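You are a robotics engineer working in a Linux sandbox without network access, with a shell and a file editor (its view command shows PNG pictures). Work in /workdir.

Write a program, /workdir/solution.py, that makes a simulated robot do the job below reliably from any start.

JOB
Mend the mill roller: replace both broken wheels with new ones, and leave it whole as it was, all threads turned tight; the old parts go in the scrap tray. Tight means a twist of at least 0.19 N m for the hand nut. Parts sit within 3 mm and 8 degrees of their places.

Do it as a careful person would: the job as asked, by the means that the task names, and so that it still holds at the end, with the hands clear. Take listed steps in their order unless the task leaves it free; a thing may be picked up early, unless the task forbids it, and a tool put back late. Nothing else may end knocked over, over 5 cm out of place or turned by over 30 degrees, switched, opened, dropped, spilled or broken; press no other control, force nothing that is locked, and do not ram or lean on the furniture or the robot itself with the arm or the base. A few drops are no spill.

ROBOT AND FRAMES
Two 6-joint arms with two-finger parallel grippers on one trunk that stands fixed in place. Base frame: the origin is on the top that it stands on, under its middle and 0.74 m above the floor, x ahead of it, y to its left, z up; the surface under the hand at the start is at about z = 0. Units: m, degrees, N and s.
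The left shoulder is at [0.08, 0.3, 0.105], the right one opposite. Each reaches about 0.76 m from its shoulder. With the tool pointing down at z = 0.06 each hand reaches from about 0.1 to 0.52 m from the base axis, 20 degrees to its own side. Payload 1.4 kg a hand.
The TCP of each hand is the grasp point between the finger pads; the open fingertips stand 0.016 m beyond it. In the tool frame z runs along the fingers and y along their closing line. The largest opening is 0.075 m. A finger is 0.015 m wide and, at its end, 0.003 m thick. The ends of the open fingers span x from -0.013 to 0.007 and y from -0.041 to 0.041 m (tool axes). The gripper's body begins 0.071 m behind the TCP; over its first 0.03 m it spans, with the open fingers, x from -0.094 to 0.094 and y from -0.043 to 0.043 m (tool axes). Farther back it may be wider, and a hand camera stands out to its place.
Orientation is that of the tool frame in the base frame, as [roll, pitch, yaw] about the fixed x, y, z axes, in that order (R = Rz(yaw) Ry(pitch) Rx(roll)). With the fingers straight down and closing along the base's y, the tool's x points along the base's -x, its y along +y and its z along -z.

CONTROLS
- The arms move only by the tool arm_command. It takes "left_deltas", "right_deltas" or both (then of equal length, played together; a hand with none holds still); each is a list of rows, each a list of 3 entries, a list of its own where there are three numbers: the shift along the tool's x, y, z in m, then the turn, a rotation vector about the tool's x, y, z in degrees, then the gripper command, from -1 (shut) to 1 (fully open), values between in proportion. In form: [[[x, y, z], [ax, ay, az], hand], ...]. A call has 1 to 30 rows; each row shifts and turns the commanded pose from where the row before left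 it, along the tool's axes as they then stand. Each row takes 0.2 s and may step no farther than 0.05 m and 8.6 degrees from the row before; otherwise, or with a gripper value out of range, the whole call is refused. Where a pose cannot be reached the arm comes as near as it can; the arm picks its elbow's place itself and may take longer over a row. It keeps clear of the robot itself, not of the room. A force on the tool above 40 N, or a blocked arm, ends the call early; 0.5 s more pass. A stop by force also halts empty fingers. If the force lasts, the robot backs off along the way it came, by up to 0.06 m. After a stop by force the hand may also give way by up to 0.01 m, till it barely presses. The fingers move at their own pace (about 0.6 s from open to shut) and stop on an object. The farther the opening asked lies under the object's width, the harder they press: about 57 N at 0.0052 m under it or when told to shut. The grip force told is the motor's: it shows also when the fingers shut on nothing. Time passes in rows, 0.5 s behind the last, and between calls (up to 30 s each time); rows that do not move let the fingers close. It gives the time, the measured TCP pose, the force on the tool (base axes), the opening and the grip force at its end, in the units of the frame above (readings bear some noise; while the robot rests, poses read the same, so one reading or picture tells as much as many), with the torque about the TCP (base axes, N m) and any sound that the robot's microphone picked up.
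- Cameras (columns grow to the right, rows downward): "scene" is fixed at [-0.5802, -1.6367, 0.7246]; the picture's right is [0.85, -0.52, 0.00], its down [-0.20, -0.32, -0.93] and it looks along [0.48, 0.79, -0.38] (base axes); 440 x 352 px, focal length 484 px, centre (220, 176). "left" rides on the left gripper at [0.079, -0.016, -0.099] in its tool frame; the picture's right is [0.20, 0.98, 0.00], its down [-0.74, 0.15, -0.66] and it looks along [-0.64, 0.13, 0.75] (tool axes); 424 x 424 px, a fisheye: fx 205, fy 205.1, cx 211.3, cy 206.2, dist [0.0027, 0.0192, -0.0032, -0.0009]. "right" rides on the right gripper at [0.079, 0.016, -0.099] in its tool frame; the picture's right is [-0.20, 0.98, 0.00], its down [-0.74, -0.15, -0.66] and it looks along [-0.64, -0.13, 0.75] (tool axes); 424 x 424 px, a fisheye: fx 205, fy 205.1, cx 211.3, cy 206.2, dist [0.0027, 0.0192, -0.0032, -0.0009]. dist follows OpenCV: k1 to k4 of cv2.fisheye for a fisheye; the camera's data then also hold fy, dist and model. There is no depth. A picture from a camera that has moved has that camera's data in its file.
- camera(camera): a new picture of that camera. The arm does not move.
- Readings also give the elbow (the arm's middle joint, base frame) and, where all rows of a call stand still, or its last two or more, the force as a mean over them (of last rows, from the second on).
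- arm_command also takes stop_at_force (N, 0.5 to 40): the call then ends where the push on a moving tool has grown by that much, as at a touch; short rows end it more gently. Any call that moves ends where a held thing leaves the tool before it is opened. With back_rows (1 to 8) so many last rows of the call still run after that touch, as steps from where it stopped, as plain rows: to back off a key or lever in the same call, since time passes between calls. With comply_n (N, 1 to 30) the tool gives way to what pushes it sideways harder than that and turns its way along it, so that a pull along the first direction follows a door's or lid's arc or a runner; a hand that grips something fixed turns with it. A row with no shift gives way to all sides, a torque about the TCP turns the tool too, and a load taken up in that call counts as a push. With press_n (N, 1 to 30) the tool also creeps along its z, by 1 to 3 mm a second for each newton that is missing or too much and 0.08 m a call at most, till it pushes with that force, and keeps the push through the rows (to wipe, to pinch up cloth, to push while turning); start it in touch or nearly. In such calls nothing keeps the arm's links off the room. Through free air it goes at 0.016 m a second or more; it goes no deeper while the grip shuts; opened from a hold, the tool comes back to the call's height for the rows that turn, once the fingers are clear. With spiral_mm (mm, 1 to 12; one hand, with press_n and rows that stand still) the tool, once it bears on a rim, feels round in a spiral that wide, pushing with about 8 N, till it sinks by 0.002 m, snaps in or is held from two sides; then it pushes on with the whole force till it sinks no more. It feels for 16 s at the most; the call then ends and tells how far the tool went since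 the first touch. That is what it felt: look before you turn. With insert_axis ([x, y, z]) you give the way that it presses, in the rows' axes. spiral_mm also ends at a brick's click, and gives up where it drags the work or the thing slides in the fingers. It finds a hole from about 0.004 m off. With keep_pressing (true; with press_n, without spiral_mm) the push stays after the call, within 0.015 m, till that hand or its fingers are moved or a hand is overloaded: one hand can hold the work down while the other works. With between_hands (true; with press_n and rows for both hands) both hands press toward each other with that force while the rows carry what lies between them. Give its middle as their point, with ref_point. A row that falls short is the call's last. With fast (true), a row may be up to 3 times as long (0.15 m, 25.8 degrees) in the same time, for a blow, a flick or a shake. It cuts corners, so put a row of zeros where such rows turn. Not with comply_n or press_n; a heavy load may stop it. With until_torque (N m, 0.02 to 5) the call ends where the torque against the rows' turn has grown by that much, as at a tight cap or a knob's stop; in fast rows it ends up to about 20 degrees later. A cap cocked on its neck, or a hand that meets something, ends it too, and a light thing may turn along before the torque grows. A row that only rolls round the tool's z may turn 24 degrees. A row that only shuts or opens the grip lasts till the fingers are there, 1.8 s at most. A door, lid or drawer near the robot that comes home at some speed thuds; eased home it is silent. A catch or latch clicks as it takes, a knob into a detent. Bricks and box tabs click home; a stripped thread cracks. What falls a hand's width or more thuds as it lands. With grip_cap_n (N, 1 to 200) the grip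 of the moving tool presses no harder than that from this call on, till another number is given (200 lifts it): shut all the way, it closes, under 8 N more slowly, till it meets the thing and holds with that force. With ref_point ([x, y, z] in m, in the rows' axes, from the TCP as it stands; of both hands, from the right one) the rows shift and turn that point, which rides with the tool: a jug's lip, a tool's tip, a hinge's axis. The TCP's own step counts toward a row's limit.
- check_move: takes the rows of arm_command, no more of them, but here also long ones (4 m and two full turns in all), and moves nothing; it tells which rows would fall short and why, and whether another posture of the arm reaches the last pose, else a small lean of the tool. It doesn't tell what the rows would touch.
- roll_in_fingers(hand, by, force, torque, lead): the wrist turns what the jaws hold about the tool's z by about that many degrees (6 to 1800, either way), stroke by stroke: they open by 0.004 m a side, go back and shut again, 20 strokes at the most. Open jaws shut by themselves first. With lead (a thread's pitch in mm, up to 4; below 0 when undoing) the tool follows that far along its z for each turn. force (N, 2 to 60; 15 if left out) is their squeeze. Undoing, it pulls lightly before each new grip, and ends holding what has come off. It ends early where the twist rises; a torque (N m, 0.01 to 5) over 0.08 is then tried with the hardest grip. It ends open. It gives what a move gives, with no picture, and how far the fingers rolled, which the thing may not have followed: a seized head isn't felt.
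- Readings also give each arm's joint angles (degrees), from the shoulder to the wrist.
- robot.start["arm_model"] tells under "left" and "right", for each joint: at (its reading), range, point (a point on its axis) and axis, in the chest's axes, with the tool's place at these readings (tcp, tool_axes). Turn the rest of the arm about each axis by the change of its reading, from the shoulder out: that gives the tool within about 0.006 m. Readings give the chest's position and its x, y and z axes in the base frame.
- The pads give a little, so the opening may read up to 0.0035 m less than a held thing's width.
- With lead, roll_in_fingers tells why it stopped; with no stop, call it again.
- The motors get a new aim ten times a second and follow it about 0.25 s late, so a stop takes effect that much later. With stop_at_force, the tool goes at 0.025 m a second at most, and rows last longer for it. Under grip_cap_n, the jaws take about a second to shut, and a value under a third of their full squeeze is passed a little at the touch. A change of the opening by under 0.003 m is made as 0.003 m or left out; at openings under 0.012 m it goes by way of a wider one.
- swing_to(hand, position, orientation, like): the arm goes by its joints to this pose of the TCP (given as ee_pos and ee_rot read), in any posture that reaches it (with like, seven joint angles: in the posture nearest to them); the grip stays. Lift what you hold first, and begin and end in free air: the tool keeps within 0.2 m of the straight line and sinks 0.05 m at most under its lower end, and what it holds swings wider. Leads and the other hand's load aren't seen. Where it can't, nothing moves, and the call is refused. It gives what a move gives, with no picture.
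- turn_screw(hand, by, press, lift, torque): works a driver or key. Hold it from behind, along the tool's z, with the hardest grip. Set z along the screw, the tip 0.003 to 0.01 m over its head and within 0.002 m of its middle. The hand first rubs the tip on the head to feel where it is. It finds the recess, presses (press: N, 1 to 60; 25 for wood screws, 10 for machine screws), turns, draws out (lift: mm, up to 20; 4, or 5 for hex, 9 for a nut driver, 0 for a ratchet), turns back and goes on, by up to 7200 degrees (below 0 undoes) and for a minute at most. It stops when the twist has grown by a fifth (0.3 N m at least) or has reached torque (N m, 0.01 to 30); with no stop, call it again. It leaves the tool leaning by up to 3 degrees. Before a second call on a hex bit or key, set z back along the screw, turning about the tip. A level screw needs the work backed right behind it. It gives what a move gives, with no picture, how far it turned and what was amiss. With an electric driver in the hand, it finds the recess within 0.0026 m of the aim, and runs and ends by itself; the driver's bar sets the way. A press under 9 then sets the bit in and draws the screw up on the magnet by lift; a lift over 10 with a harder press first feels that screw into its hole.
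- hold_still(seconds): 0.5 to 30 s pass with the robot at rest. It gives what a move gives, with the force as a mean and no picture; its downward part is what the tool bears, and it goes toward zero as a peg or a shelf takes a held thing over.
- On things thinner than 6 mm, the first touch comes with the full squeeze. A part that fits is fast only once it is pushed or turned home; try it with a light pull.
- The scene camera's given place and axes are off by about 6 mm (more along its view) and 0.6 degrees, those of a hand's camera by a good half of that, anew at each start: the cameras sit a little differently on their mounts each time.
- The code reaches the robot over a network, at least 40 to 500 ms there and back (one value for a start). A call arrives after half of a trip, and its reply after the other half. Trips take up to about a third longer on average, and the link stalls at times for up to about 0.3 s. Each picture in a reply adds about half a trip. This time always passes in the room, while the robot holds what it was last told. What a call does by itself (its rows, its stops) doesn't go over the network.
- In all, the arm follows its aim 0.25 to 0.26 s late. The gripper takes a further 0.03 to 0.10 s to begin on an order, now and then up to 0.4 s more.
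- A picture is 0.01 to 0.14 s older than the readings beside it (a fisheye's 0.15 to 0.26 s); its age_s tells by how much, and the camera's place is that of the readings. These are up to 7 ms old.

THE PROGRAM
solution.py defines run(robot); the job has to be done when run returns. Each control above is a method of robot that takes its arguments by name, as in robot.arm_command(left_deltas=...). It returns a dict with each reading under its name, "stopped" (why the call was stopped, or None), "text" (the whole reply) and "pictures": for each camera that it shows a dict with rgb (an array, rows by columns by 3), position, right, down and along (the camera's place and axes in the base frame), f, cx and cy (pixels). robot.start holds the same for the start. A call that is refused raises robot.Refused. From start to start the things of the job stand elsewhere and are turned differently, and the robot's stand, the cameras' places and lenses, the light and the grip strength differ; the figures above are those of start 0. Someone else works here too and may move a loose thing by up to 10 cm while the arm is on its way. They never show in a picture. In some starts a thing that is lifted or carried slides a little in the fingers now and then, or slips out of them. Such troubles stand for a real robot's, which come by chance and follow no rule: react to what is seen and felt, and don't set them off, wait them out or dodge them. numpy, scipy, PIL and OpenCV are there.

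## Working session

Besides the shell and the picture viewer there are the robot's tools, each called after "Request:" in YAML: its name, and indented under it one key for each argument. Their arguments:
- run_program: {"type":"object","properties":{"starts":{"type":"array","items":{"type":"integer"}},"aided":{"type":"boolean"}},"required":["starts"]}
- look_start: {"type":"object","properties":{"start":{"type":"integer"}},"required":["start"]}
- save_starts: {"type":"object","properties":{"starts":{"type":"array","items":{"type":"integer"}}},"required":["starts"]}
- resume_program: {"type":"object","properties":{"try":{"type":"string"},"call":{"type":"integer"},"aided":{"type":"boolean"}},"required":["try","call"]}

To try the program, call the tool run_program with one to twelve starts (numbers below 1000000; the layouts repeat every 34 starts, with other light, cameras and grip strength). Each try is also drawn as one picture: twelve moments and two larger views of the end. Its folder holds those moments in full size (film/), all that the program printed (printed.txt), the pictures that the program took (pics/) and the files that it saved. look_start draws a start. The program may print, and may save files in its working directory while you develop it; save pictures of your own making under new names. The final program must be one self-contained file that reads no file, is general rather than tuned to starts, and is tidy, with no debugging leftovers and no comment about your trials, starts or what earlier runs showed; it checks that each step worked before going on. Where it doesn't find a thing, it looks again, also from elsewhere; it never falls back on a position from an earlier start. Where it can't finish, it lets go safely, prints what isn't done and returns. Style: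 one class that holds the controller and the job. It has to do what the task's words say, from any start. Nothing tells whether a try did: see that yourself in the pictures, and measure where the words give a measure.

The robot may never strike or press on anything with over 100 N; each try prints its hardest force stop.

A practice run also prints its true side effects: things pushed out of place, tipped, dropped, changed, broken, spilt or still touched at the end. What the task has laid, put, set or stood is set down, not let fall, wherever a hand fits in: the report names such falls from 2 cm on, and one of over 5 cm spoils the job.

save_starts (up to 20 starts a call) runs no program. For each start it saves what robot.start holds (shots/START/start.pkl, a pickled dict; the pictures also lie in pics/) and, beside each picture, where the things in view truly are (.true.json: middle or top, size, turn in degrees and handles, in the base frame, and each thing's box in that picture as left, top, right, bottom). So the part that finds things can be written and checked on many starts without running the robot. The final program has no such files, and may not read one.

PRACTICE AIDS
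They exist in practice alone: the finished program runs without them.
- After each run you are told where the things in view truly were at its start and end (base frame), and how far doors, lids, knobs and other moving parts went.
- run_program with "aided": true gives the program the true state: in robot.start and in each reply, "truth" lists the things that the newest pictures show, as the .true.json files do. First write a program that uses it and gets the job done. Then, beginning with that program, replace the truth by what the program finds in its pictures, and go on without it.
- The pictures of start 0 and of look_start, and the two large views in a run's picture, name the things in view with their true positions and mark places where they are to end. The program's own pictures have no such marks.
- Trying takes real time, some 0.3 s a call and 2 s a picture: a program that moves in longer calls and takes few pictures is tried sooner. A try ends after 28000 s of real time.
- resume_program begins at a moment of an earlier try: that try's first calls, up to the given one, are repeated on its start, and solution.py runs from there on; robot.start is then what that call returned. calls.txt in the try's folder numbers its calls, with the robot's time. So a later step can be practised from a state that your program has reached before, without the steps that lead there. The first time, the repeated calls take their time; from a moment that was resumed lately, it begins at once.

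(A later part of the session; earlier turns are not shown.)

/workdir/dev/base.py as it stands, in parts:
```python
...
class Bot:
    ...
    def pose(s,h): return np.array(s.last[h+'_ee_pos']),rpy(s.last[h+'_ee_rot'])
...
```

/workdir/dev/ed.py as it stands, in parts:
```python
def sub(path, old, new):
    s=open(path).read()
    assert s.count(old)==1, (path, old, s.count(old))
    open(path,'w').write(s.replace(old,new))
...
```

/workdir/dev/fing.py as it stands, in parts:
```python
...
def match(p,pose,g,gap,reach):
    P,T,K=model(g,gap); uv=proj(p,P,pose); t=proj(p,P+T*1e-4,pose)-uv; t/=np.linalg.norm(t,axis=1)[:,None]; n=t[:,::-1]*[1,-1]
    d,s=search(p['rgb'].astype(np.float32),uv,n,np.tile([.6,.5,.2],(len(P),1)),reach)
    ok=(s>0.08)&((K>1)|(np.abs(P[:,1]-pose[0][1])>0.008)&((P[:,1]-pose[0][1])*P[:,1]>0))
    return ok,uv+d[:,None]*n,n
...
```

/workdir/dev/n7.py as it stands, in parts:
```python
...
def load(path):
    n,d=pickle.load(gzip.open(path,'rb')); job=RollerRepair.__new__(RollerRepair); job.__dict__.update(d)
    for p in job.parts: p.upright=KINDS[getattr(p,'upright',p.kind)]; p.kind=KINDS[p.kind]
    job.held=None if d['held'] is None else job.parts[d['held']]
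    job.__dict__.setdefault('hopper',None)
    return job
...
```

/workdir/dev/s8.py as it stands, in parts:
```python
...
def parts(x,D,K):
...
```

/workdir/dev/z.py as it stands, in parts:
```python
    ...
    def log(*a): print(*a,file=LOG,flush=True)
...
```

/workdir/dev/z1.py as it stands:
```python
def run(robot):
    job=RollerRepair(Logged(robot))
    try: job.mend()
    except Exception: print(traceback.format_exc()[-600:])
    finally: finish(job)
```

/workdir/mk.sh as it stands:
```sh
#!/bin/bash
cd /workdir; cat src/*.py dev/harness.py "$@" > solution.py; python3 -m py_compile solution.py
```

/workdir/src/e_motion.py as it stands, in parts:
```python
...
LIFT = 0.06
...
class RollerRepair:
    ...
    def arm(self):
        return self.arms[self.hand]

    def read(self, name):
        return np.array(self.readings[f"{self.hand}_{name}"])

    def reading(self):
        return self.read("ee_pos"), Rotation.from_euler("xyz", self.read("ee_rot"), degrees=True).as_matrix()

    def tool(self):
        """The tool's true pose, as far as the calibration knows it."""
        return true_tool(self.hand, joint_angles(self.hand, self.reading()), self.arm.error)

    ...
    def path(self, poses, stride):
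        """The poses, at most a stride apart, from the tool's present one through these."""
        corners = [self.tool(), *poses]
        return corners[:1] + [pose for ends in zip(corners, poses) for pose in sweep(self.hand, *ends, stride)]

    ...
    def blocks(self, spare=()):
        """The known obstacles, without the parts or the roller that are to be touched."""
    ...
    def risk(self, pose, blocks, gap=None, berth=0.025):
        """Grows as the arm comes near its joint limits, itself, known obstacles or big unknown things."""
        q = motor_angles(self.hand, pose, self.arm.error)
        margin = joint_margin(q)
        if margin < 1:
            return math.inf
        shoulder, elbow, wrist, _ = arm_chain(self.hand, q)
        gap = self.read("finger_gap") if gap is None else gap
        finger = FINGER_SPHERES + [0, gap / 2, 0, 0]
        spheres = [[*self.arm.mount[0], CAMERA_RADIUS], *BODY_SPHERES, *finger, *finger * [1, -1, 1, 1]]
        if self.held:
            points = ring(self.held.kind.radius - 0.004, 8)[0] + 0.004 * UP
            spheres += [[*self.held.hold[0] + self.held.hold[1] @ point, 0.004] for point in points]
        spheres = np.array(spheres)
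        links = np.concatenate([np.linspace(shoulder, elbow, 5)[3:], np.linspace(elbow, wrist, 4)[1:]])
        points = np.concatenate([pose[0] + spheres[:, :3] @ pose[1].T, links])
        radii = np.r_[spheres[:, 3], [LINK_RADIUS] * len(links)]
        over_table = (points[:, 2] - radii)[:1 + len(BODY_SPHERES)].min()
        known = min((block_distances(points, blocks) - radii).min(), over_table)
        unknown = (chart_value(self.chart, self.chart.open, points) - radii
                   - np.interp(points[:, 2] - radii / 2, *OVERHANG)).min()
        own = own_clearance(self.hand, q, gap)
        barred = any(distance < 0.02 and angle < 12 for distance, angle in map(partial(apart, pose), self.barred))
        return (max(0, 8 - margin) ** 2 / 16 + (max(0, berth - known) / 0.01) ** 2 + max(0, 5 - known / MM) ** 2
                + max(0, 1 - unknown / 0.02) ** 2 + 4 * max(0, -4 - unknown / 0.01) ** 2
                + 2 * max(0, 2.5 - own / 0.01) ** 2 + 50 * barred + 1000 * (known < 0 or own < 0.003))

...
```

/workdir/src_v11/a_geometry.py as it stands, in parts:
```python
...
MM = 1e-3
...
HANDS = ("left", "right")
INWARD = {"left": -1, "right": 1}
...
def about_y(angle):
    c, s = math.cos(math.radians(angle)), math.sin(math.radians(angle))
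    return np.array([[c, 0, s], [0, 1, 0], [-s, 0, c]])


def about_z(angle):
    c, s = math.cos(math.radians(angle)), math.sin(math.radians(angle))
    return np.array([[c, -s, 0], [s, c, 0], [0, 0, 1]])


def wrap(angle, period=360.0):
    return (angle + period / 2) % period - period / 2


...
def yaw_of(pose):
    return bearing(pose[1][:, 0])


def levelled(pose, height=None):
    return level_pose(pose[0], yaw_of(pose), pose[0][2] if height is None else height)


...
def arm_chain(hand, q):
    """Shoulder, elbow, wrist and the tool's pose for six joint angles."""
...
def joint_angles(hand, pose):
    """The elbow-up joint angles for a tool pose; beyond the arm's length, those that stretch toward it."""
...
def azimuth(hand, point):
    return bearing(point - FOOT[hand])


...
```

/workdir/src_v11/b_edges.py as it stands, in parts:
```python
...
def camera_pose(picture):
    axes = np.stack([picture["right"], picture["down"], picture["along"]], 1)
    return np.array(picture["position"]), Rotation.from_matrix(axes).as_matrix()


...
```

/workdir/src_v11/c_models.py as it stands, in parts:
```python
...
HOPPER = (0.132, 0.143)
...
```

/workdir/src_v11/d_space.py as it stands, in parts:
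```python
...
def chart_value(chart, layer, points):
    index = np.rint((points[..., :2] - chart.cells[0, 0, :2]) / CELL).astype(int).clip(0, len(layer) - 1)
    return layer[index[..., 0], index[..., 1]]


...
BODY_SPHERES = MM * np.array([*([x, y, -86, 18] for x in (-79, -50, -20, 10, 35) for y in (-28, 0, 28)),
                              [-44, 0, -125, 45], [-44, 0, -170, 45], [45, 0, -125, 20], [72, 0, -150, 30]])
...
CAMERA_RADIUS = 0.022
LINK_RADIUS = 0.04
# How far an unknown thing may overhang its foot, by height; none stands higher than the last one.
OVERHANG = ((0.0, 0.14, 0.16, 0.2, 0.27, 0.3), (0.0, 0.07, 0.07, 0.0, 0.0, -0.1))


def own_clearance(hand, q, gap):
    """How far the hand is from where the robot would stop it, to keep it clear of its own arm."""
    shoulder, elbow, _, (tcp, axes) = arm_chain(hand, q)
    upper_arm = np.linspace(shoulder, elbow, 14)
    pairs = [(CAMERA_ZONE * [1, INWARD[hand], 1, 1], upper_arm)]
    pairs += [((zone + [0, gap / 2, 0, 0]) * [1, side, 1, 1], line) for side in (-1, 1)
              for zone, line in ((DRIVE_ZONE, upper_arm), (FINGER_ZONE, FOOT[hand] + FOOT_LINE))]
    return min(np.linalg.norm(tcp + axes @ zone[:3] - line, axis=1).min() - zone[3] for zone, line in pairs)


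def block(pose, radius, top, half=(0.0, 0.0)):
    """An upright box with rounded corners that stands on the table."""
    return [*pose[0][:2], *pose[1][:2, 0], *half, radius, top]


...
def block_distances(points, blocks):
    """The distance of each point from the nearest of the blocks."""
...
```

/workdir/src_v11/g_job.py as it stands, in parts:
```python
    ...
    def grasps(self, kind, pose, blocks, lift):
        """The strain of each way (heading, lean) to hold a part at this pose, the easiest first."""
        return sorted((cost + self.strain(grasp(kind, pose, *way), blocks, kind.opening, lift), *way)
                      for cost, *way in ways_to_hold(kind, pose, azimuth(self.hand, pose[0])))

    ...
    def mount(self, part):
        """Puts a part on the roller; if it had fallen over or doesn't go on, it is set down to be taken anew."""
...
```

Request:
run_program:
  starts: [850,851,852,853,854,855,856,857,858,859,860,861]

```text
start 850: the program ran to its end; ended at 1046 s after 564 calls; force stops 0; side effects: none; picture: runs/057_start850/film.png
truly, at the start (base frame, m): crusher wheel middle [0.225, -0.2, 0.034], turned -90.0 degrees; crusher wheel middle [0.225, -0.2, 0.061], turned -90.0 degrees; crusher wheel middle [0.328, -0.011, 0.009], turned 100.0 degrees; crusher wheel middle [0.242, -0.338, 0.009], turned 6.0 degrees; drive gear middle [0.225, -0.2, 0.141], turned -90.0 degrees; hand nut middle [0.223, -0.2, 0.163], turned -90.0 degrees; broken wheel middle [0.225, -0.2, 0.088], turned -90.0 degrees; broken wheel middle [0.225, -0.2, 0.115], turned -90.0 degrees; scrap top [0.19, -0.5, 0.004], turned -90.0 degrees; apple mill hopper middle [0.5, 0.24, 0.072], turned -82.0 degrees; leaflet middle [0.425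, -0.56, 0.133], turned -101.0 degrees; scrap tray middle [0.19, -0.5, 0.015], turned -90.0 degrees
truly, at the end (base frame, m): crusher wheel middle [0.225, -0.2, 0.034], turned -90.0 degrees; crusher wheel middle [0.225, -0.2, 0.061], turned -90.0 degrees; crusher wheel middle [0.225, -0.2, 0.115], turned 89.0 degrees; crusher wheel middle [0.225, -0.2, 0.088], turned -1.0 degrees; drive gear middle [0.225, -0.2, 0.141], turned -89.0 degrees; hand nut middle [0.224, -0.201, 0.163], turned -57.0 degrees; broken wheel middle [0.195, -0.54, 0.013], turned 152.0 degrees; broken wheel middle [0.194, -0.469, 0.013], turned 161.0 degrees; scrap top [0.19, -0.5, 0.004], turned -90.0 degrees; scrap tray middle [0.19, -0.5, 0.015], turned -90.0 degrees; apple mill hopper middle [0.5, 0.24, 0.072], turned -82.0 degrees
Trying again: the broken wheel slipped out of the fingers
The roller is mended.

start 851: the program ran to its end; ended at 972 s after 561 calls; force stops 0; side effects: none; picture: runs/057_start851/film.png
truly, at the start (base frame, m): crusher wheel middle [0.225, -0.2, 0.034], turned -90.0 degrees; crusher wheel middle [0.225, -0.2, 0.061], turned -90.0 degrees; crusher wheel middle [0.301, -0.008, 0.009], turned 81.0 degrees; broken wheel middle [0.225, -0.2, 0.088], turned -90.0 degrees; apple mill hopper middle [0.5, 0.24, 0.072], turned -82.0 degrees; leaflet middle [0.406, -0.566, 0.133], turned -86.0 degrees; scrap tray middle [0.19, -0.5, 0.015], turned -90.0 degrees
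truly, at the end (base frame, m): crusher wheel middle [0.225, -0.2, 0.034], turned -90.0 degrees; crusher wheel middle [0.225, -0.2, 0.061], turned -90.0 degrees; crusher wheel middle [0.225, -0.2, 0.115], turned 90.0 degrees; crusher wheel middle [0.225, -0.2, 0.088], turned 89.0 degrees; drive gear middle [0.225, -0.2, 0.141], turned -89.0 degrees; hand nut middle [0.224, -0.202, 0.163], turned -32.0 degrees; scrap tray middle [0.19, -0.5, 0.015], turned -90.0 degrees; apple mill hopper middle [0.5, 0.24, 0.072], turned -82.0 degrees; leaflet middle [0.406, -0.566, 0.133], turned -86.0 degrees
Trying again: the new wheel is not where it was
The roller is mended.

start 852: the program ran to its end; ended at 957 s after 555 calls; force stops 0; side effects: none; picture: runs/057_start852/film.png
truly, at the start (base frame, m): crusher wheel middle [0.194, 0.159, 0.034], turned 45.0 degrees; crusher wheel middle [0.194, 0.159, 0.061], turned 45.0 degrees; crusher wheel middle [0.093, 0.054, 0.009], turned -16.0 degrees; crusher wheel middle [0.235, -0.048, 0.009], turned 17.0 degrees; drive gear middle [0.194, 0.159, 0.141], turned 45.0 degrees; hand nut middle [0.196, 0.158, 0.163], turned 45.0 degrees; broken wheel middle [0.194, 0.159, 0.088], turned 45.0 degrees; broken wheel middle [0.194, 0.159, 0.115], turned 45.0 degrees; scrap top [0.431, 0.346, 0.004], turned 45.0 degrees; scrap tray middle [0.431, 0.346, 0.015], turned 45.0 degrees; leaflet middle [0.248, 0.577, 0.133], turned 30.0 degrees
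truly, at the end (base frame, m): crusher wheel middle [0.195, 0.159, 0.034], turned 45.0 degrees; crusher wheel middle [0.195, 0.159, 0.061], turned 45.0 degrees; crusher wheel middle [0.195, 0.159, 0.088], turned 45.0 degrees; crusher wheel middle [0.194, 0.159, 0.115], turned 45.0 degrees; drive gear middle [0.195, 0.159, 0.141], turned 46.0 degrees; hand nut middle [0.196, 0.16, 0.163], turned 107.0 degrees; broken wheel middle [0.413, 0.321, 0.013], turned 109.0 degrees; broken wheel middle [0.462, 0.371, 0.013], turned 115.0 degrees; scrap top [0.431, 0.346, 0.004], turned 45.0 degrees; scrap tray middle [0.431, 0.346, 0.015], turned 45.0 degrees; leaflet middle [0.248, 0.577, 0.133], turned 30.0 degrees
The roller is mended.

start 853: the program ran to its end; ended at 1099 s after 565 calls; force stops 0; side effects: none; picture: runs/057_start853/film.png
truly, at the start (base frame, m): crusher wheel middle [0.225, -0.2, 0.034], turned -90.0 degrees; crusher wheel middle [0.225, -0.2, 0.061], turned -90.0 degrees; crusher wheel middle [0.104, -0.154, 0.009], turned 36.0 degrees; crusher wheel middle [0.174, -0.007, 0.009], turned 112.0 degrees; drive gear middle [0.225, -0.2, 0.141], turned -90.0 degrees; hand nut middle [0.223, -0.2, 0.163], turned -90.0 degrees; broken wheel middle [0.225, -0.2, 0.088], turned -90.0 degrees; broken wheel middle [0.225, -0.2, 0.115], turned -90.0 degrees; scrap top [0.19, -0.5, 0.004], turned -90.0 degrees; leaflet middle [0.412, -0.419, 0.133], turned -99.0 degrees; apple mill hopper middle [0.5, 0.24, 0.072], turned -82.0 degrees; scrap tray middle [0.19, -0.5, 0.015], turned -90.0 degrees
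truly, at the end (base frame, m): crusher wheel middle [0.225, -0.2, 0.034], turned -90.0 degrees; crusher wheel middle [0.225, -0.2, 0.061], turned -90.0 degrees; crusher wheel middle [0.225, -0.2, 0.088], turned 0.0 degrees; crusher wheel middle [0.225, -0.2, 0.115], turned 89.0 degrees; drive gear middle [0.225, -0.2, 0.141], turned -88.0 degrees; hand nut middle [0.224, -0.201, 0.163], turned -33.0 degrees; broken wheel middle [0.195, -0.467, 0.013], turned 145.0 degrees; leaflet middle [0.412, -0.419, 0.133], turned -99.0 degrees; scrap tray middle [0.19, -0.5, 0.015], turned -90.0 degrees
The roller is mended.

start 854: the program ran to its end; ended at 912 s after 479 calls; force stops 0; side effects: none; picture: runs/057_start854/film.png
truly, at the start (base frame, m): crusher wheel middle [0.225, -0.15, 0.034], turned -90.0 degrees; crusher wheel middle [0.225, -0.15, 0.061], turned -90.0 degrees; crusher wheel middle [0.11, -0.088, 0.009], turned -43.0 degrees; crusher wheel middle [0.317, 0.017, 0.009], turned -148.0 degrees; drive gear middle [0.225, -0.15, 0.141], turned -90.0 degrees; hand nut middle [0.223, -0.15, 0.163], turned -90.0 degrees; broken wheel middle [0.225, -0.15, 0.088], turned -90.0 degrees; broken wheel middle [0.225, -0.15, 0.115], turned -90.0 degrees; scrap top [0.19, -0.45, 0.004], turned -90.0 degrees; leaflet middle [0.499, -0.35, 0.133], turned -97.0 degrees; apple mill hopper middle [0.5, 0.29, 0.072], turned -82.0 degrees; scrap tray middle [0.19, -0.45, 0.015], turned -90.0 degrees
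truly, at the end (base frame, m): crusher wheel middle [0.225, -0.15, 0.034], turned -90.0 degrees; crusher wheel middle [0.225, -0.15, 0.061], turned -90.0 degrees; crusher wheel middle [0.225, -0.15, 0.088], turned -91.0 degrees; crusher wheel middle [0.225, -0.15, 0.115], turned 179.0 degrees; drive gear middle [0.225, -0.15, 0.141], turned -89.0 degrees; hand nut middle [0.224, -0.151, 0.163], turned -43.0 degrees; broken wheel middle [0.193, -0.413, 0.013], turned 155.0 degrees; broken wheel middle [0.197, -0.482, 0.013], turned 156.0 degrees; scrap top [0.19, -0.45, 0.004], turned -90.0 degrees; scrap tray middle [0.19, -0.45, 0.015], turned -90.0 degrees; leaflet middle [0.499, -0.35, 0.133], turned -97.0 degrees; apple mill hopper middle [0.5, 0.29, 0.072], turned -82.0 degrees
The roller is mended.

start 855: the program ran to its end; ended at 946 s after 494 calls; force stops 0; side effects: none; picture: runs/057_start855/film.png
truly, at the start (base frame, m): crusher wheel middle [0.225, -0.15, 0.034], turned -90.0 degrees; crusher wheel middle [0.225, -0.15, 0.061], turned -90.0 degrees; crusher wheel middle [0.314, -0.021, 0.009], turned 30.0 degrees; crusher wheel middle [0.323, 0.073, 0.009], turned 162.0 degrees; scrap top [0.19, -0.45, 0.004], turned -90.0 degrees; leaflet middle [0.514, -0.365, 0.133], turned -90.0 degrees; apple mill hopper middle [0.5, 0.29, 0.072], turned -82.0 degrees; scrap tray middle [0.19, -0.45, 0.015], turned -90.0 degrees
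truly, at the end (base frame, m): crusher wheel middle [0.225, -0.15, 0.034], turned -90.0 degrees; crusher wheel middle [0.225, -0.15, 0.061], turned -90.0 degrees; crusher wheel middle [0.225, -0.15, 0.088], turned 0.0 degrees; crusher wheel middle [0.225, -0.15, 0.115], turned -180.0 degrees; drive gear middle [0.225, -0.15, 0.141], turned -89.0 degrees; hand nut middle [0.224, -0.151, 0.163], turned -43.0 degrees; scrap tray middle [0.19, -0.45, 0.015], turned -90.0 degrees; apple mill hopper middle [0.5, 0.29, 0.072], turned -82.0 degrees; leaflet middle [0.514, -0.365, 0.133], turned -90.0 degrees
The roller is mended.

start 856: the program ran to its end; ended at 1127 s after 533 calls; force stops 0; side effects: none; picture: runs/057_start856/film.png
truly, at the start (base frame, m): crusher wheel middle [0.225, -0.2, 0.034], turned -90.0 degrees; crusher wheel middle [0.225, -0.2, 0.061], turned -90.0 degrees; spacer middle [0.225, -0.2, 0.075], turned -90.0 degrees; crusher wheel middle [0.31, 0.032, 0.009], turned 36.0 degrees; spacer middle [0.225, -0.2, 0.101], turned -90.0 degrees; crusher wheel middle [0.209, -0.031, 0.009], turned 178.0 degrees; spacer middle [0.225, -0.2, 0.128], turned -90.0 degrees; drive gear middle [0.225, -0.2, 0.141], turned -90.0 degrees; hand nut middle [0.223, -0.2, 0.163], turned -90.0 degrees; broken wheel middle [0.225, -0.2, 0.088], turned -90.0 degrees; broken wheel middle [0.225, -0.2, 0.115], turned -90.0 degrees; scrap top [0.19, -0.5, 0.004], turned -90.0 degrees; apple mill hopper middle [0.5, 0.24, 0.072], turned -82.0 degrees; leaflet middle [0.451, -0.502, 0.133], turned -111.0 degrees; scrap tray middle [0.19, -0.5, 0.015], turned -90.0 degrees
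truly, at the end (base frame, m): crusher wheel middle [0.225, -0.2, 0.034], turned -90.0 degrees; spacer middle [0.225, -0.2, 0.048], turned -90.0 degrees; crusher wheel middle [0.225, -0.2, 0.061], turned -90.0 degrees; crusher wheel middle [0.225, -0.2, 0.088], turned 0.0 degrees; crusher wheel middle [0.225, -0.2, 0.115], turned 180.0 degrees; drive gear middle [0.225, -0.2, 0.141], turned -87.0 degrees; hand nut middle [0.223, -0.201, 0.163], turned -68.0 degrees; scrap tray middle [0.19, -0.5, 0.015], turned -90.0 degrees; leaflet middle [0.451, -0.502, 0.133], turned -111.0 degrees; apple mill hopper middle [0.5, 0.24, 0.072], turned -82.0 degrees
Trying again: the new wheel is not where it was
Trying again: the spacer slipped out of the fingers
The roller is mended.

start 857: the simulator could not run this start; take another

start 858: the program ran to its end; ended at 1105 s after 663 calls; force stops 0; side effects: none; picture: runs/057_start858/film.png
truly, at the start (base frame, m): crusher wheel middle [0.225, -0.2, 0.034], turned -90.0 degrees; spacer middle [0.225, -0.2, 0.048], turned -90.0 degrees; crusher wheel middle [0.225, -0.2, 0.061], turned -90.0 degrees; spacer middle [0.225, -0.2, 0.075], turned -90.0 degrees; crusher wheel middle [0.227, -0.082, 0.009], turned -102.0 degrees; spacer middle [0.225, -0.2, 0.101], turned -90.0 degrees; crusher wheel middle [0.368, -0.108, 0.009], turned -62.0 degrees; spacer middle [0.225, -0.2, 0.128], turned -90.0 degrees; drive gear middle [0.225, -0.2, 0.141], turned -90.0 degrees; hand nut middle [0.223, -0.2, 0.163], turned -90.0 degrees; broken wheel middle [0.225, -0.2, 0.088], turned -90.0 degrees; broken wheel middle [0.225, -0.2, 0.115], turned -90.0 degrees; scrap top [0.19, -0.5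, 0.004], turned -90.0 degrees; apple mill hopper middle [0.5, 0.24, 0.072], turned -82.0 degrees; leaflet middle [0.479, -0.425, 0.133], turned -107.0 degrees; scrap tray middle [0.19, -0.5, 0.015], turned -90.0 degrees
truly, at the end (base frame, m): crusher wheel middle [0.225, -0.2, 0.034], turned -90.0 degrees; spacer middle [0.225, -0.2, 0.048], turned -90.0 degrees; crusher wheel middle [0.225, -0.2, 0.061], turned -90.0 degrees; spacer middle [0.225, -0.2, 0.075], turned -90.0 degrees; crusher wheel middle [0.225, -0.2, 0.115], turned -91.0 degrees; spacer middle [0.225, -0.2, 0.101], turned -90.0 degrees; crusher wheel middle [0.225, -0.2, 0.088], turned -89.0 degrees; spacer middle [0.225, -0.2, 0.128], turned -91.0 degrees; drive gear middle [0.225, -0.2, 0.141], turned -89.0 degrees; hand nut middle [0.223, -0.2, 0.163], turned -82.0 degrees; broken wheel middle [0.192, -0.538, 0.013], turned 151.0 degrees; broken wheel middle [0.193, -0.468, 0.013], turned 161.0 degrees; scrap top [0.19, -0.5, 0.004], turned -90.0 degrees; leaflet middle [0.479, -0.425, 0.133], turned -107.0 degrees; scrap tray middle [0.19, -0.5, 0.015], turned -90.0 degrees; apple mill hopper middle [0.5, 0.24, 0.072], turned -82.0 degrees
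The roller is mended.

start 859: the program ran to its end; ended at 1068 s after 563 calls; force stops 0; side effects: none; picture: runs/057_start859/film.png
truly, at the start (base frame, m): crusher wheel middle [0.225, -0.2, 0.034], turned -90.0 degrees; crusher wheel middle [0.225, -0.2, 0.061], turned -90.0 degrees; crusher wheel middle [0.118, -0.147, 0.009], turned 56.0 degrees; crusher wheel middle [0.184, 0.027, 0.009], turned 29.0 degrees; drive gear middle [0.225, -0.2, 0.141], turned -90.0 degrees; hand nut middle [0.223, -0.2, 0.163], turned -89.0 degrees; broken wheel middle [0.225, -0.2, 0.088], turned -90.0 degrees; broken wheel middle [0.225, -0.2, 0.115], turned -90.0 degrees; scrap top [0.19, -0.5, 0.004], turned -90.0 degrees; apple mill hopper middle [0.5, 0.24, 0.072], turned -82.0 degrees; leaflet middle [0.49, -0.498, 0.133], turned -91.0 degrees; scrap tray middle [0.19, -0.5, 0.015], turned -90.0 degrees
truly, at the end (base frame, m): crusher wheel middle [0.225, -0.2, 0.034], turned -90.0 degrees; crusher wheel middle [0.225, -0.2, 0.061], turned -90.0 degrees; crusher wheel middle [0.225, -0.2, 0.115], turned 2.0 degrees; crusher wheel middle [0.225, -0.2, 0.088], turned 0.0 degrees; drive gear middle [0.225, -0.2, 0.141], turned -89.0 degrees; hand nut middle [0.223, -0.2, 0.163], turned -85.0 degrees; broken wheel middle [0.189, -0.466, 0.013], turned 161.0 degrees; broken wheel middle [0.195, -0.535, 0.013], turned 160.0 degrees; scrap top [0.19, -0.5, 0.004], turned -90.0 degrees; scrap tray middle [0.19, -0.5, 0.015], turned -90.0 degrees; leaflet middle [0.49, -0.498, 0.133], turned -91.0 degrees; apple mill hopper middle [0.5, 0.24, 0.072], turned -82.0 degrees
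The roller is mended.

start 860: the program ran to its end; ended at 1034 s after 497 calls; force stops 0; side effects: none; picture: runs/057_start860/film.png
truly, at the start (base frame, m): crusher wheel middle [0.225, -0.15, 0.034], turned -90.0 degrees; crusher wheel middle [0.225, -0.15, 0.061], turned -90.0 degrees; crusher wheel middle [0.118, -0.034, 0.009], turned 76.0 degrees; crusher wheel middle [0.199, 0.207, 0.009], turned -132.0 degrees; drive gear middle [0.225, -0.15, 0.141], turned -90.0 degrees; hand nut middle [0.223, -0.15, 0.163], turned -90.0 degrees; broken wheel middle [0.225, -0.15, 0.088], turned -90.0 degrees; broken wheel middle [0.225, -0.15, 0.115], turned -90.0 degrees; scrap top [0.19, -0.45, 0.004], turned -90.0 degrees; leaflet middle [0.488, -0.463, 0.133], turned -95.0 degrees; apple mill hopper middle [0.5, 0.29, 0.072], turned -82.0 degrees; scrap tray middle [0.19, -0.45, 0.015], turned -90.0 degrees
truly, at the end (base frame, m): crusher wheel middle [0.225, -0.15, 0.034], turned -90.0 degrees; crusher wheel middle [0.225, -0.15, 0.061], turned -90.0 degrees; crusher wheel middle [0.225, -0.15, 0.115], turned 0.0 degrees; crusher wheel middle [0.225, -0.15, 0.088], turned 180.0 degrees; drive gear middle [0.225, -0.15, 0.141], turned -89.0 degrees; hand nut middle [0.223, -0.15, 0.163], turned -104.0 degrees; broken wheel middle [0.2, -0.415, 0.013], turned 131.0 degrees; broken wheel middle [0.195, -0.485, 0.013], turned 163.0 degrees; scrap top [0.19, -0.45, 0.004], turned -90.0 degrees; scrap tray middle [0.19, -0.45, 0.015], turned -90.0 degrees; apple mill hopper middle [0.5, 0.29, 0.072], turned -82.0 degrees; leaflet middle [0.488, -0.463, 0.133], turned -95.0 degrees
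The roller is mended.

start 861: the program ran to its end; ended at 993 s after 569 calls; force stops 0; side effects: none; picture: runs/057_start861/film.png
truly, at the start (base frame, m): crusher wheel middle [0.225, -0.2, 0.034], turned -90.0 degrees; spacer middle [0.225, -0.2, 0.048], turned -90.0 degrees; crusher wheel middle [0.225, -0.2, 0.061], turned -90.0 degrees; spacer middle [0.225, -0.2, 0.075], turned -90.0 degrees; spacer middle [0.225, -0.2, 0.101], turned -90.0 degrees; crusher wheel middle [0.427, -0.098, 0.009], turned -23.0 degrees; spacer middle [0.225, -0.2, 0.128], turned -90.0 degrees; drive gear middle [0.225, -0.2, 0.141], turned -90.0 degrees; hand nut middle [0.223, -0.2, 0.163], turned -90.0 degrees; broken wheel middle [0.225, -0.2, 0.088], turned -90.0 degrees; broken wheel middle [0.225, -0.2, 0.115], turned -90.0 degrees; apple mill hopper middle [0.5, 0.24, 0.072], turned -82.0 degrees; leaflet middle [0.435, -0.526, 0.133], turned -111.0 degrees; scrap tray middle [0.19, -0.5, 0.015], turned -90.0 degrees
truly, at the end (base frame, m): crusher wheel middle [0.225, -0.2, 0.034], turned -89.0 degrees; spacer middle [0.225, -0.2, 0.048], turned -89.0 degrees; crusher wheel middle [0.225, -0.2, 0.061], turned -89.0 degrees; spacer middle [0.225, -0.2, 0.075], turned -90.0 degrees; crusher wheel middle [0.225, -0.2, 0.088], turned 180.0 degrees; spacer middle [0.225, -0.2, 0.101], turned -88.0 degrees; crusher wheel middle [0.225, -0.2, 0.115], turned 0.0 degrees; spacer middle [0.225, -0.2, 0.128], turned -91.0 degrees; drive gear middle [0.225, -0.2, 0.141], turned -89.0 degrees; hand nut middle [0.225, -0.202, 0.163], turned 11.0 degrees; broken wheel middle [0.197, -0.533, 0.013], turned 152.0 degrees; scrap tray middle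 [0.19, -0.5, 0.015], turned -90.0 degrees; leaflet middle [0.435, -0.526, 0.133], turned -111.0 degrees; apple mill hopper middle [0.5, 0.24, 0.072], turned -82.0 degrees
The roller is mended.
```

```bash
cd /workdir; cat > /tmp/lean.py <<'E'
import pickle,glob,sys,collections,re
C=collections.Counter()
for f in sorted(sum([glob.glob(f'/workdir/runs/{p}*/log.pkl') for p in sys.argv[1:]],[])):
    try: L=pickle.load(open(f,'rb'))
    except Exception as e: continue
    for d in L[1:]:
        for l in d['text'].split('\n'):
            if re.match(r'(left_|right_|time_s|chest|(left|right) joints allow|stopped in row \d+ \(\w+ hand\): the torque|stops so far)',l): continue
            C[re.sub(r'[-\d.]+','#',l)[:70]]+=1
            if 'leant' in l:
                h='right' if 'right' in l else 'left'; print(f.split('/')[-2],d['n'],l,d.get(h+'_ee_pos'),d.get(h+'_joint angles'),len(d['call'][1].get(h+'_deltas',[])),d['stopped'])
for k,v in C.most_common(25): print(v,k)
E
python3 /tmp/lean.py 04 05; awk '$1>=536 && $1<=560' runs/056_start708/trace.txt | cut -c1-160
```

```text
046_start493 316 the left forearm leant on something, up to 19 N [-0.033, 0.1492, 0.0536] [156.2, 6.4, 0.0, 130.0, 67.6, 116.9, -40.2] 5 None
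046_start493 318 the left forearm leant on something, up to 8 N [-0.0344, 0.1467, 0.0448] [156.3, 8.5, 0.0, 130.6, 65.3, 117.8, -40.0] 8 None
046_start493 326 the left forearm leant on something, up to 8 N [-0.0557, 0.1557, 0.0639] [159.3, 9.3, 0.0, 123.8, 72.2, 115.1, -35.9] 20 None
046_start493 328 the left forearm leant on something, up to 8 N [-0.0501, 0.1511, 0.0419] [159.5, 13.6, 0.0, 127.0, 67.1, 117.9, -36.3] 4 None
046_start493 331 the left forearm leant on something, up to 5 N [-0.0728, 0.16, 0.0613] [157.7, 5.3, 0.0, 122.7, 69.0, 108.9, -37.3] 6 None
047_start493 316 the left forearm leant on something, up to 14 N [-0.048, 0.1561, 0.0937] [156.8, 5.6, 0.0, 119.8, 79.6, 113.6, -34.7] 5 stopped in row 3 (left hand): the arm was blocked (forearm on something outside); the commanded pose is now the measured one
048_start493 484 the left forearm leant on something, up to 46 N [0.0029, 0.1134, 0.0706] [139.3, -2.4, 0.0, 130.1, 64.3, 117.8, -43.4] 29 stopped in row 28 (left hand): the arm was blocked (forearm on something outside); the commanded pose is now the measured one
056_start708 545 the right forearm leant on something, up to 8 N [0.1768, 0.0897, 0.0439] [56.0, 46.3, 0.0, 71.3, 76.4, 57.8, 61.0] 5 None
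056_start711 422 the right forearm leant on something, up to 13 N [0.3103, -0.2907, 0.0674] [-13.9, 21.8, 0.0, 101.3, 77.4, 73.3, 30.2] 30 None
056_start711 423 the right forearm leant on something, up to 8 N [0.3197, -0.2887, 0.042] [-15.9, 30.9, 0.0, 99.0, 77.9, 69.3, 34.3] 5 None
056_start711 425 the right forearm leant on something, up to 41 N [0.3208, -0.29, 0.0246] [-16.2, 32.6, 0.0, 100.6, 74.4, 69.2, 34.5] 3 stopped in row 3 (right hand): the arm was blocked; the commanded pose is now the measured one
7278 taken
482 head pan, tilt: [#, #]
42 hardest press of base, trunk or arm so far: # N
17 stopped in row # (right hand): the held thing left the tool; the comma
9 heard: thud
9 the right tool went since the first touch: [#, #, #]
8 stopped in row # (left hand): the held thing left the tool; the comman
7 the left forearm leant on something, up to # N
7 right hand out of reach, approached as far as the arm can: row # (row 
6 stopped in row # (right hand): it sank and bears again, or is held fro
4 the right forearm leant on something, up to # N
2 heard: thud, thud, thud
2 stopped in row # (left hand): the arm was blocked (forearm on somethin
1 the left tool went since the first touch: [#, #, #]
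1 stopped in row # (left hand): it sank and bears again, or is held from
1 stopped in row # (right hand): the force on the tool passed its limit 
1 stopped in row # (right hand): the force on the tool changed by as muc
1 stopped in row # (right hand): the arm was blocked; the commanded pose
 536 1149s examine#51 hand nut 90 exp (206.7 27.8 -3.4|162.4 t0.0) got (207.1 27.3 -3.2|161.4 t1.2) share 0.99 good 89 
 541 1158s take gap 47.3 at (207.1 27.3 -3.2|161.4 t0.0) hold [18.39 -0.   26.79]
 547 1173s press (4,) {} (160.6 87.1 -5.8|170.0 t1.3) [-0.8 -1.5  3.3]
 549 1176s == mount hand nut 0
 550 1178s grasp hand nut roll -13 lean 15
 552 1183s examine#52 hand nut exp (164.9 86.1 0.0|26.5 t0.0) got (164.0 84.7 -5.4|-9.6 t1.7) share 0.93 good 62 
 553 1187s grasp hand nut roll 23 lean 15
 555 1190s examine#53 hand nut exp (164.0 84.7 -5.4|-9.6 t0.0) got (166.6 85.6 -6.7|-8.7 t0.6) share 0.89 good 67 
 560 1200s take gap 47.3 at (166.6 85.6 -6.7|-8.7 t0.0) hold [-4.9  -0.   21.92]
```

```bash
cd /workdir; cat > /tmp/h3.py <<'E'
exec(open('/workdir/dev/n7.py').read().split("\nif __name")[0])
import glob
job=load('/workdir/runs/056_start708/ck_end.pkz'); print(job.hopper[0]/MM,yaw_of(job.hopper), job.roller[0]/MM)
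L=pickle.load(open('/workdir/runs/056_start708/log.pkl','rb'))
B=[block(job.hopper, 0.01, HOPPER[1], [HOPPER[0] - 0.015] * 2)]
for n in (543,545,547):
    job.readings=L[n]; pose=job.tool(); q=joint_angles('right',job.reading()); s,e,w,_=arm_chain('right',q)
    S=np.array([[*job.arm.mount[0], CAMERA_RADIUS], *BODY_SPHERES])
    P=pose[0]+S[:,:3]@pose[1].T
    dd=block_distances(P,B)-S[:,3]; print(n,dd.min()/MM,dd.argmin(),P[17]/MM,'wrist',w/MM,block_distances(w[None],B)/MM-40,job.risk(pose,B))
for f in sorted(glob.glob('/workdir/runs/057*/ck_end.pkz')):
    j=load(f); print(f[-14:-11], j.hopper and ((j.hopper[0]-j.roller[0])/MM,yaw_of(j.hopper)))
E
python3 /tmp/h3.py; grep -h -B3 -A6 "changed by" runs/05[67]*/trace.txt | cut -c1-170
```

```text
[484. 244.   0.] 4.0 [ 214.5 -199.2    0. ]
543 56.59293574693835 16 [306.1  60.6 204.9] wrist [316.3  75.4 281.1] [112.1] 2.2375167267704867
545 37.80243371232016 17 [304.   60.5 151.4] wrist [315.   77.8 227.2] [65.3] 0.0
547 35.40180040732926 17 [305.8  61.5 132.9] wrist [317.2  79.7 208.6] [49.2] 0.0
850 (array([261.2, 441. ,   0. ]), 8.0)
851 (array([270.7, 435.3,   0. ]), 8.0)
852 None
853 (array([271.2, 444.1,   0. ]), 8.0)
854 (array([266.8, 433.8,   0. ]), 8.0)
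855 (array([270.1, 433.2,   0. ]), 8.0)
856 (array([264.7, 439.3,   0. ]), 4.0)
858 (array([272.1, 441.4,   0. ]), 8.0)
859 (array([272.3, 449. ,   0. ]), 8.0)
860 (array([260.8, 436. ,   0. ]), 12.0)
861 (array([265.1, 444.6,   0. ]), 8.0)
 293  526s take gap 28.8 at (157.1 68.4 -2.5|117.2 t0.0) hold [ 1.28 -0.   21.04]
 296  532s examine#22 spacer HELD (204.8 -150.6 173.3|89.9 t0.7) got (204.6 -151.3 175.1|86.1 t2.8) share 0.90 good 54 
 301  539s press (6,) {'rows': 10} (204.7 -149.4 141.7|89.8 t0.5) [-0.2 -1.3  3. ]
 302  540s STOP stopped in row 3 (right hand): the force on the tool changed by as much as was asked; the commanded pose now l (202.1 -152.8 161.8|-131.8 t164.5)
 303  542s press (6,) {} (204.8 -149.1 140.6|90.0 t0.9) [ 0.5 -0.6 11.3]
 306  545s examine#23 spacer HELD (205.2 -148.6 170.9|89.8 t0.3) got (205.8 -148.6 172.4|83.7 t2.4) share 0.83 good 49 
 308  546s examine#24 spacer HELD (202.4 -150.3 170.1|89.9 t0.5) got (202.0 -150.2 170.7|90.9 t1.6) share 0.82 good 49 
 312  552s press (6,) {'rows': 10} (205.5 -149.4 142.2|93.2 t0.9) [ 0.9 -0.6  9.1]
 314  557s press (6,) {} (205.2 -149.6 94.3|93.0 t0.8) [ 1.  -2.3 10.2]
 316  560s == mount new wheel 7
```

```bash
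cd /workdir; cat > /tmp/h4.py <<'E'
exec(open('/workdir/dev/n7.py').read().split("\nif __name")[0])
import glob
ims=[]
for f in sorted(glob.glob('/workdir/shots/*/start.pkl')):
    S=pickle.load(open(f,'rb')); p=S['pictures']['scene']; cam=camera_pose(p)
    for h in HANDS:
        pose=np.array(S[h+'_ee_pos']),Rotation.from_euler('xyz',S[h+'_ee_rot'],degrees=True).as_matrix()
        q=joint_angles(h,pose); s,e,w,_=arm_chain(h,q); c=pose[0]+pose[1]@[-.044,0,-.1663]
        out=about_z(INWARD[h]*q[0])[:,0]
        d=(c-cam[0]); dist=np.linalg.norm(d)
        if abs(d@out)/dist>0.45 or p['f']/dist<330: continue
        def px(P): l=(P-cam[0])@cam[1]; return np.array([p['cx'],p['cy']])+p['f']*l[:2]/l[2]
        k=1000/(p['f']/dist); u=px(c)
        if not(40<u[1]<p['rgb'].shape[0]-30 and 40<u[0]<p['rgb'].shape[1]-40): continue
        M=np.array([[k,0,170-k*u[0]],[0,k,170-k*u[1]]]); im=cv2.warpAffine(np.asarray(p['rgb'],np.uint8),M,(340,340),flags=cv2.INTER_CUBIC)
        for P,r,col in((w,40,(0,255,0)),(c,45,(0,255,0)),(c+0.05*out,40,(255,0,0))):
            cv2.circle(im,tuple((M@np.r_[px(P),1]).astype(int).tolist()),r,col,1)
        ims.append(im)
print(len(ims)); ims=ims[:8]+[0*ims[0]]*(8-len(ims[:8]))
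cv2.imwrite('/workdir/pics/w.png',np.vstack([np.hstack(ims[:4]),np.hstack(ims[4:])])[...,::-1])
E
python3 /tmp/h4.py
```

```text
11
```

View /workdir/pics/w.png

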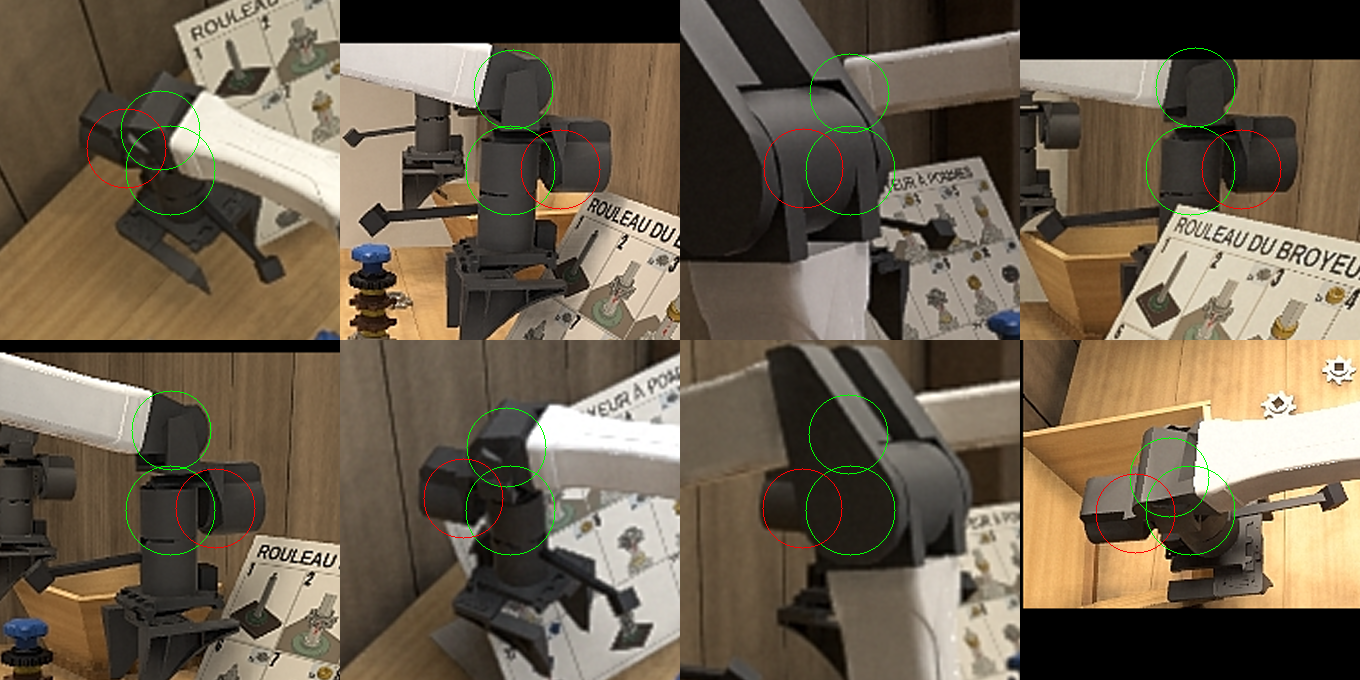

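```bash
cd /workdir; cat > /tmp/e4.py <<'E'
import sys; sys.path.insert(0,'/workdir/dev')
from ed import *
M='/workdir/src/e_motion.py'; D='/workdir/src/d_space.py'
sub(M,'''        shoulder, elbow, wrist, _ = arm_chain(self.hand, q)
        gap = self''','''        gap = self''')
sub(M,'''        spheres = np.array(spheres)
        links = np.concatenate([np.linspace(shoulder, elbow, 5)[3:], np.linspace(elbow, wrist, 4)[1:]])
''','''        spheres, links = np.array(spheres), link_points(self.hand, q)
''')
sub(D,'''LINK_RADIUS = 0.04
''','''LINK_RADIUS = 0.04
WRIST_MOTOR = np.array([0.068, 0.0, -0.068])
''')
sub(D,'''def own_clearance(''','''def link_points(hand, q):
    """The middles of the spheres that cover the arm's links and the motor that juts out from its wrist."""
    shoulder, elbow, wrist, _ = arm_chain(hand, q)
    motor = wrist + about_z(INWARD[hand] * q[0]) @ about_y(q[1] + q[2] + q[3] - 180) @ WRIST_MOTOR
    return np.array([*np.linspace(shoulder, elbow, 5)[3:], *np.linspace(elbow, wrist, 4)[1:], motor])


def own_clearance(''')
E
python3 /tmp/e4.py; python3 /tmp/h3.py | head -4; cat > /tmp/h5.py <<'E'
exec(open('/workdir/dev/n7.py').read().split("\nif __name")[0])
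import glob
for f in sorted(glob.glob('/workdir/runs/05[3-7]*/ck_end.pkz'))+glob.glob('/workdir/runs/046_start493/ck_end.pkz'):
    try: j=load(f)
    except Exception as e: print(f,e); continue
    L=pickle.load(open(f.replace('ck_end.pkz','log.pkl'),'rb')); j.held=None
    for p in j.parts: p.pose=None
    B=j.blocks(); o=[];u=[]
    for d in L[12:]:
        if j.hand+'_ee_pos' not in d: continue
        j.readings=d; m=link_points(j.hand,joint_angles(j.hand,j.reading()))[-1:]
        o.append((round(block_distances(m,B)[0]/MM-40),d['n']))
        u.append((round((chart_value(j.chart,j.chart.open,m)-.04-np.interp(m[:,2]-.02,*OVERHANG))[0]/MM),d['n'],(m[0]/MM).round()))
    a,b=min(o),min(u,key=lambda t:t[0])
    if a[0]<35 or b[0]<-20: print(f.split('/')[-2],a,b)
E
python3 /tmp/h5.py
```

```text
[484. 244.   0.] 4.0 [ 214.5 -199.2    0. ]
543 56.59293574693835 16 [306.1  60.6 204.9] wrist [316.3  75.4 281.1] [112.1] 3.4580714810725857
545 37.80243371232016 17 [304.   60.5 151.4] wrist [315.   77.8 227.2] [65.3] 1521.3938668464448
547 35.40180040732926 17 [305.8  61.5 132.9] wrist [317.2  79.7 208.6] [49.2] 1612.4539882056638
053_start691 (29, 285) (32, 279, array([ 215., -591.,  241.]))
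053_start698 (25, 299) (30, 283, array([ 234., -510.,  225.]))
054_start687 (-6, 666) (60, 39, array([ 223., -388.,  441.]))
054_start690 (-2, 303) (88, 283, array([ 360., -382.,  438.]))
054_start699 (27, 310) (29, 280, array([ 236., -584.,  268.]))
055_start704 (28, 316) (32, 286, array([ 238., -530.,  226.]))
055_start706 (-3, 298) (84, 43, array([ 371., -101.,  439.]))
055_start708 (57, 31) (-27, 609, array([ 288., -213.,  292.]))
055_start710 (0, 198) (60, 178, array([ 353., -377.,  436.]))
055_start712 (-14, 282) (61, 274, array([ 238., -507.,  223.]))
056_start687 (-7, 613) (60, 39, array([ 221., -389.,  441.]))
056_start690 (21, 245) (109, 234, array([ 231., -458.,  287.]))
056_start708 (-19, 546) (-35, 549, array([344., 119., 172.]))
056_start710 (21, 252) (40, 236, array([ 231., -455.,  283.]))
056_start711 (59, 31) (-110, 422, array([ 444., -395.,  179.]))
057_start860 (17, 255) (108, 242, array([ 237., -457.,  285.]))
057_start861 (29, 295) (32, 282, array([ 220., -583.,  290.]))
046_start493 (2, 454) (-24, 331, array([-236.,  178.,  179.]))
```

```bash
cd /workdir; cat > /tmp/h6.py <<'E'
exec(open('/workdir/dev/n7.py').read().split("\nif __name")[0])
import glob,re
for d in sorted(glob.glob('/workdir/runs/05[345]*')):
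    for i in (6,7):
        fs=sorted(glob.glob(f'{d}/ck_mount{i}_*.pkz'))
        if not fs: continue
        j=load(fs[0]); n=int(re.findall(r'_(\d+).pkz',fs[0])[0]); j.readings=pickle.load(open(d+'/log.pkl','rb'))[n]
        if j.hand+'_ee_pos' not in j.readings: j.readings=pickle.load(open(d+'/log.pkl','rb'))[n-1]
        p=j.parts[i]
        if p.pose is None: continue
        pose=levelled(p.pose,0); az=azimuth(j.hand,pose[0])
        g=j.grasps(p.kind,pose,j.blocks([p]),LIFT)[0]
        if g[0]>1.5: print(d[-12:],i,(pose[0]/MM).round(),'strain %.1f roll %d lean %d'%(g[0],wrap(g[1]-az),g[2]))
E
python3 /tmp/h6.py
```

```text
053_start680 6 [ 258. -335.    0.] strain 4.2 roll 39 lean 25
053_start682 7 [243. -46.   0.] strain 4.4 roll 20 lean 25
053_start683 6 [ 107. -156.    0.] strain 5.2 roll -29 lean 0
053_start689 6 [ 103. -152.    0.] strain 3.0 roll -31 lean 5
053_start691 6 [ 49. 115.   0.] strain 4.5 roll 52 lean 25
053_start698 6 [ 130. -206.    0.] strain 35.6 roll -59 lean 10
053_start707 6 [  13. -129.    0.] strain 15.8 roll 74 lean 35
054_start687 6 [170. 199.   0.] strain 3.7 roll -5 lean 25
054_start687 7 [ 66. -83.   0.] strain 3.1 roll -40 lean 10
054_start692 7 [414.  19.   0.] strain 12.3 roll -18 lean 10
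054_start696 6 [ 130. -168.    0.] strain 4.2 roll -32 lean 5
054_start700 6 [  65. -102.    0.] strain 3.7 roll 43 lean 20
055_start704 6 [  71. -171.    0.] strain 24.0 roll -6 lean -15
055_start705 6 [263. 187.   0.] strain 1.6 roll -1 lean 25
055_start706 6 [138. 168.   0.] strain 2.1 roll 27 lean 25
055_start706 7 [ 103. -140.    0.] strain 1.8 roll 45 lean 10
055_start712 6 [138. 192.   0.] strain 5.8 roll 39 lean 30
055_start712 7 [  13. -106.    0.] strain 14.5 roll 76 lean 35
```

```bash
cd /workdir; ./mk.sh dev/z.py dev/z1.py; rm -rf runs/057_*/pics runs/057_*/film
```

```text
(no output)
```

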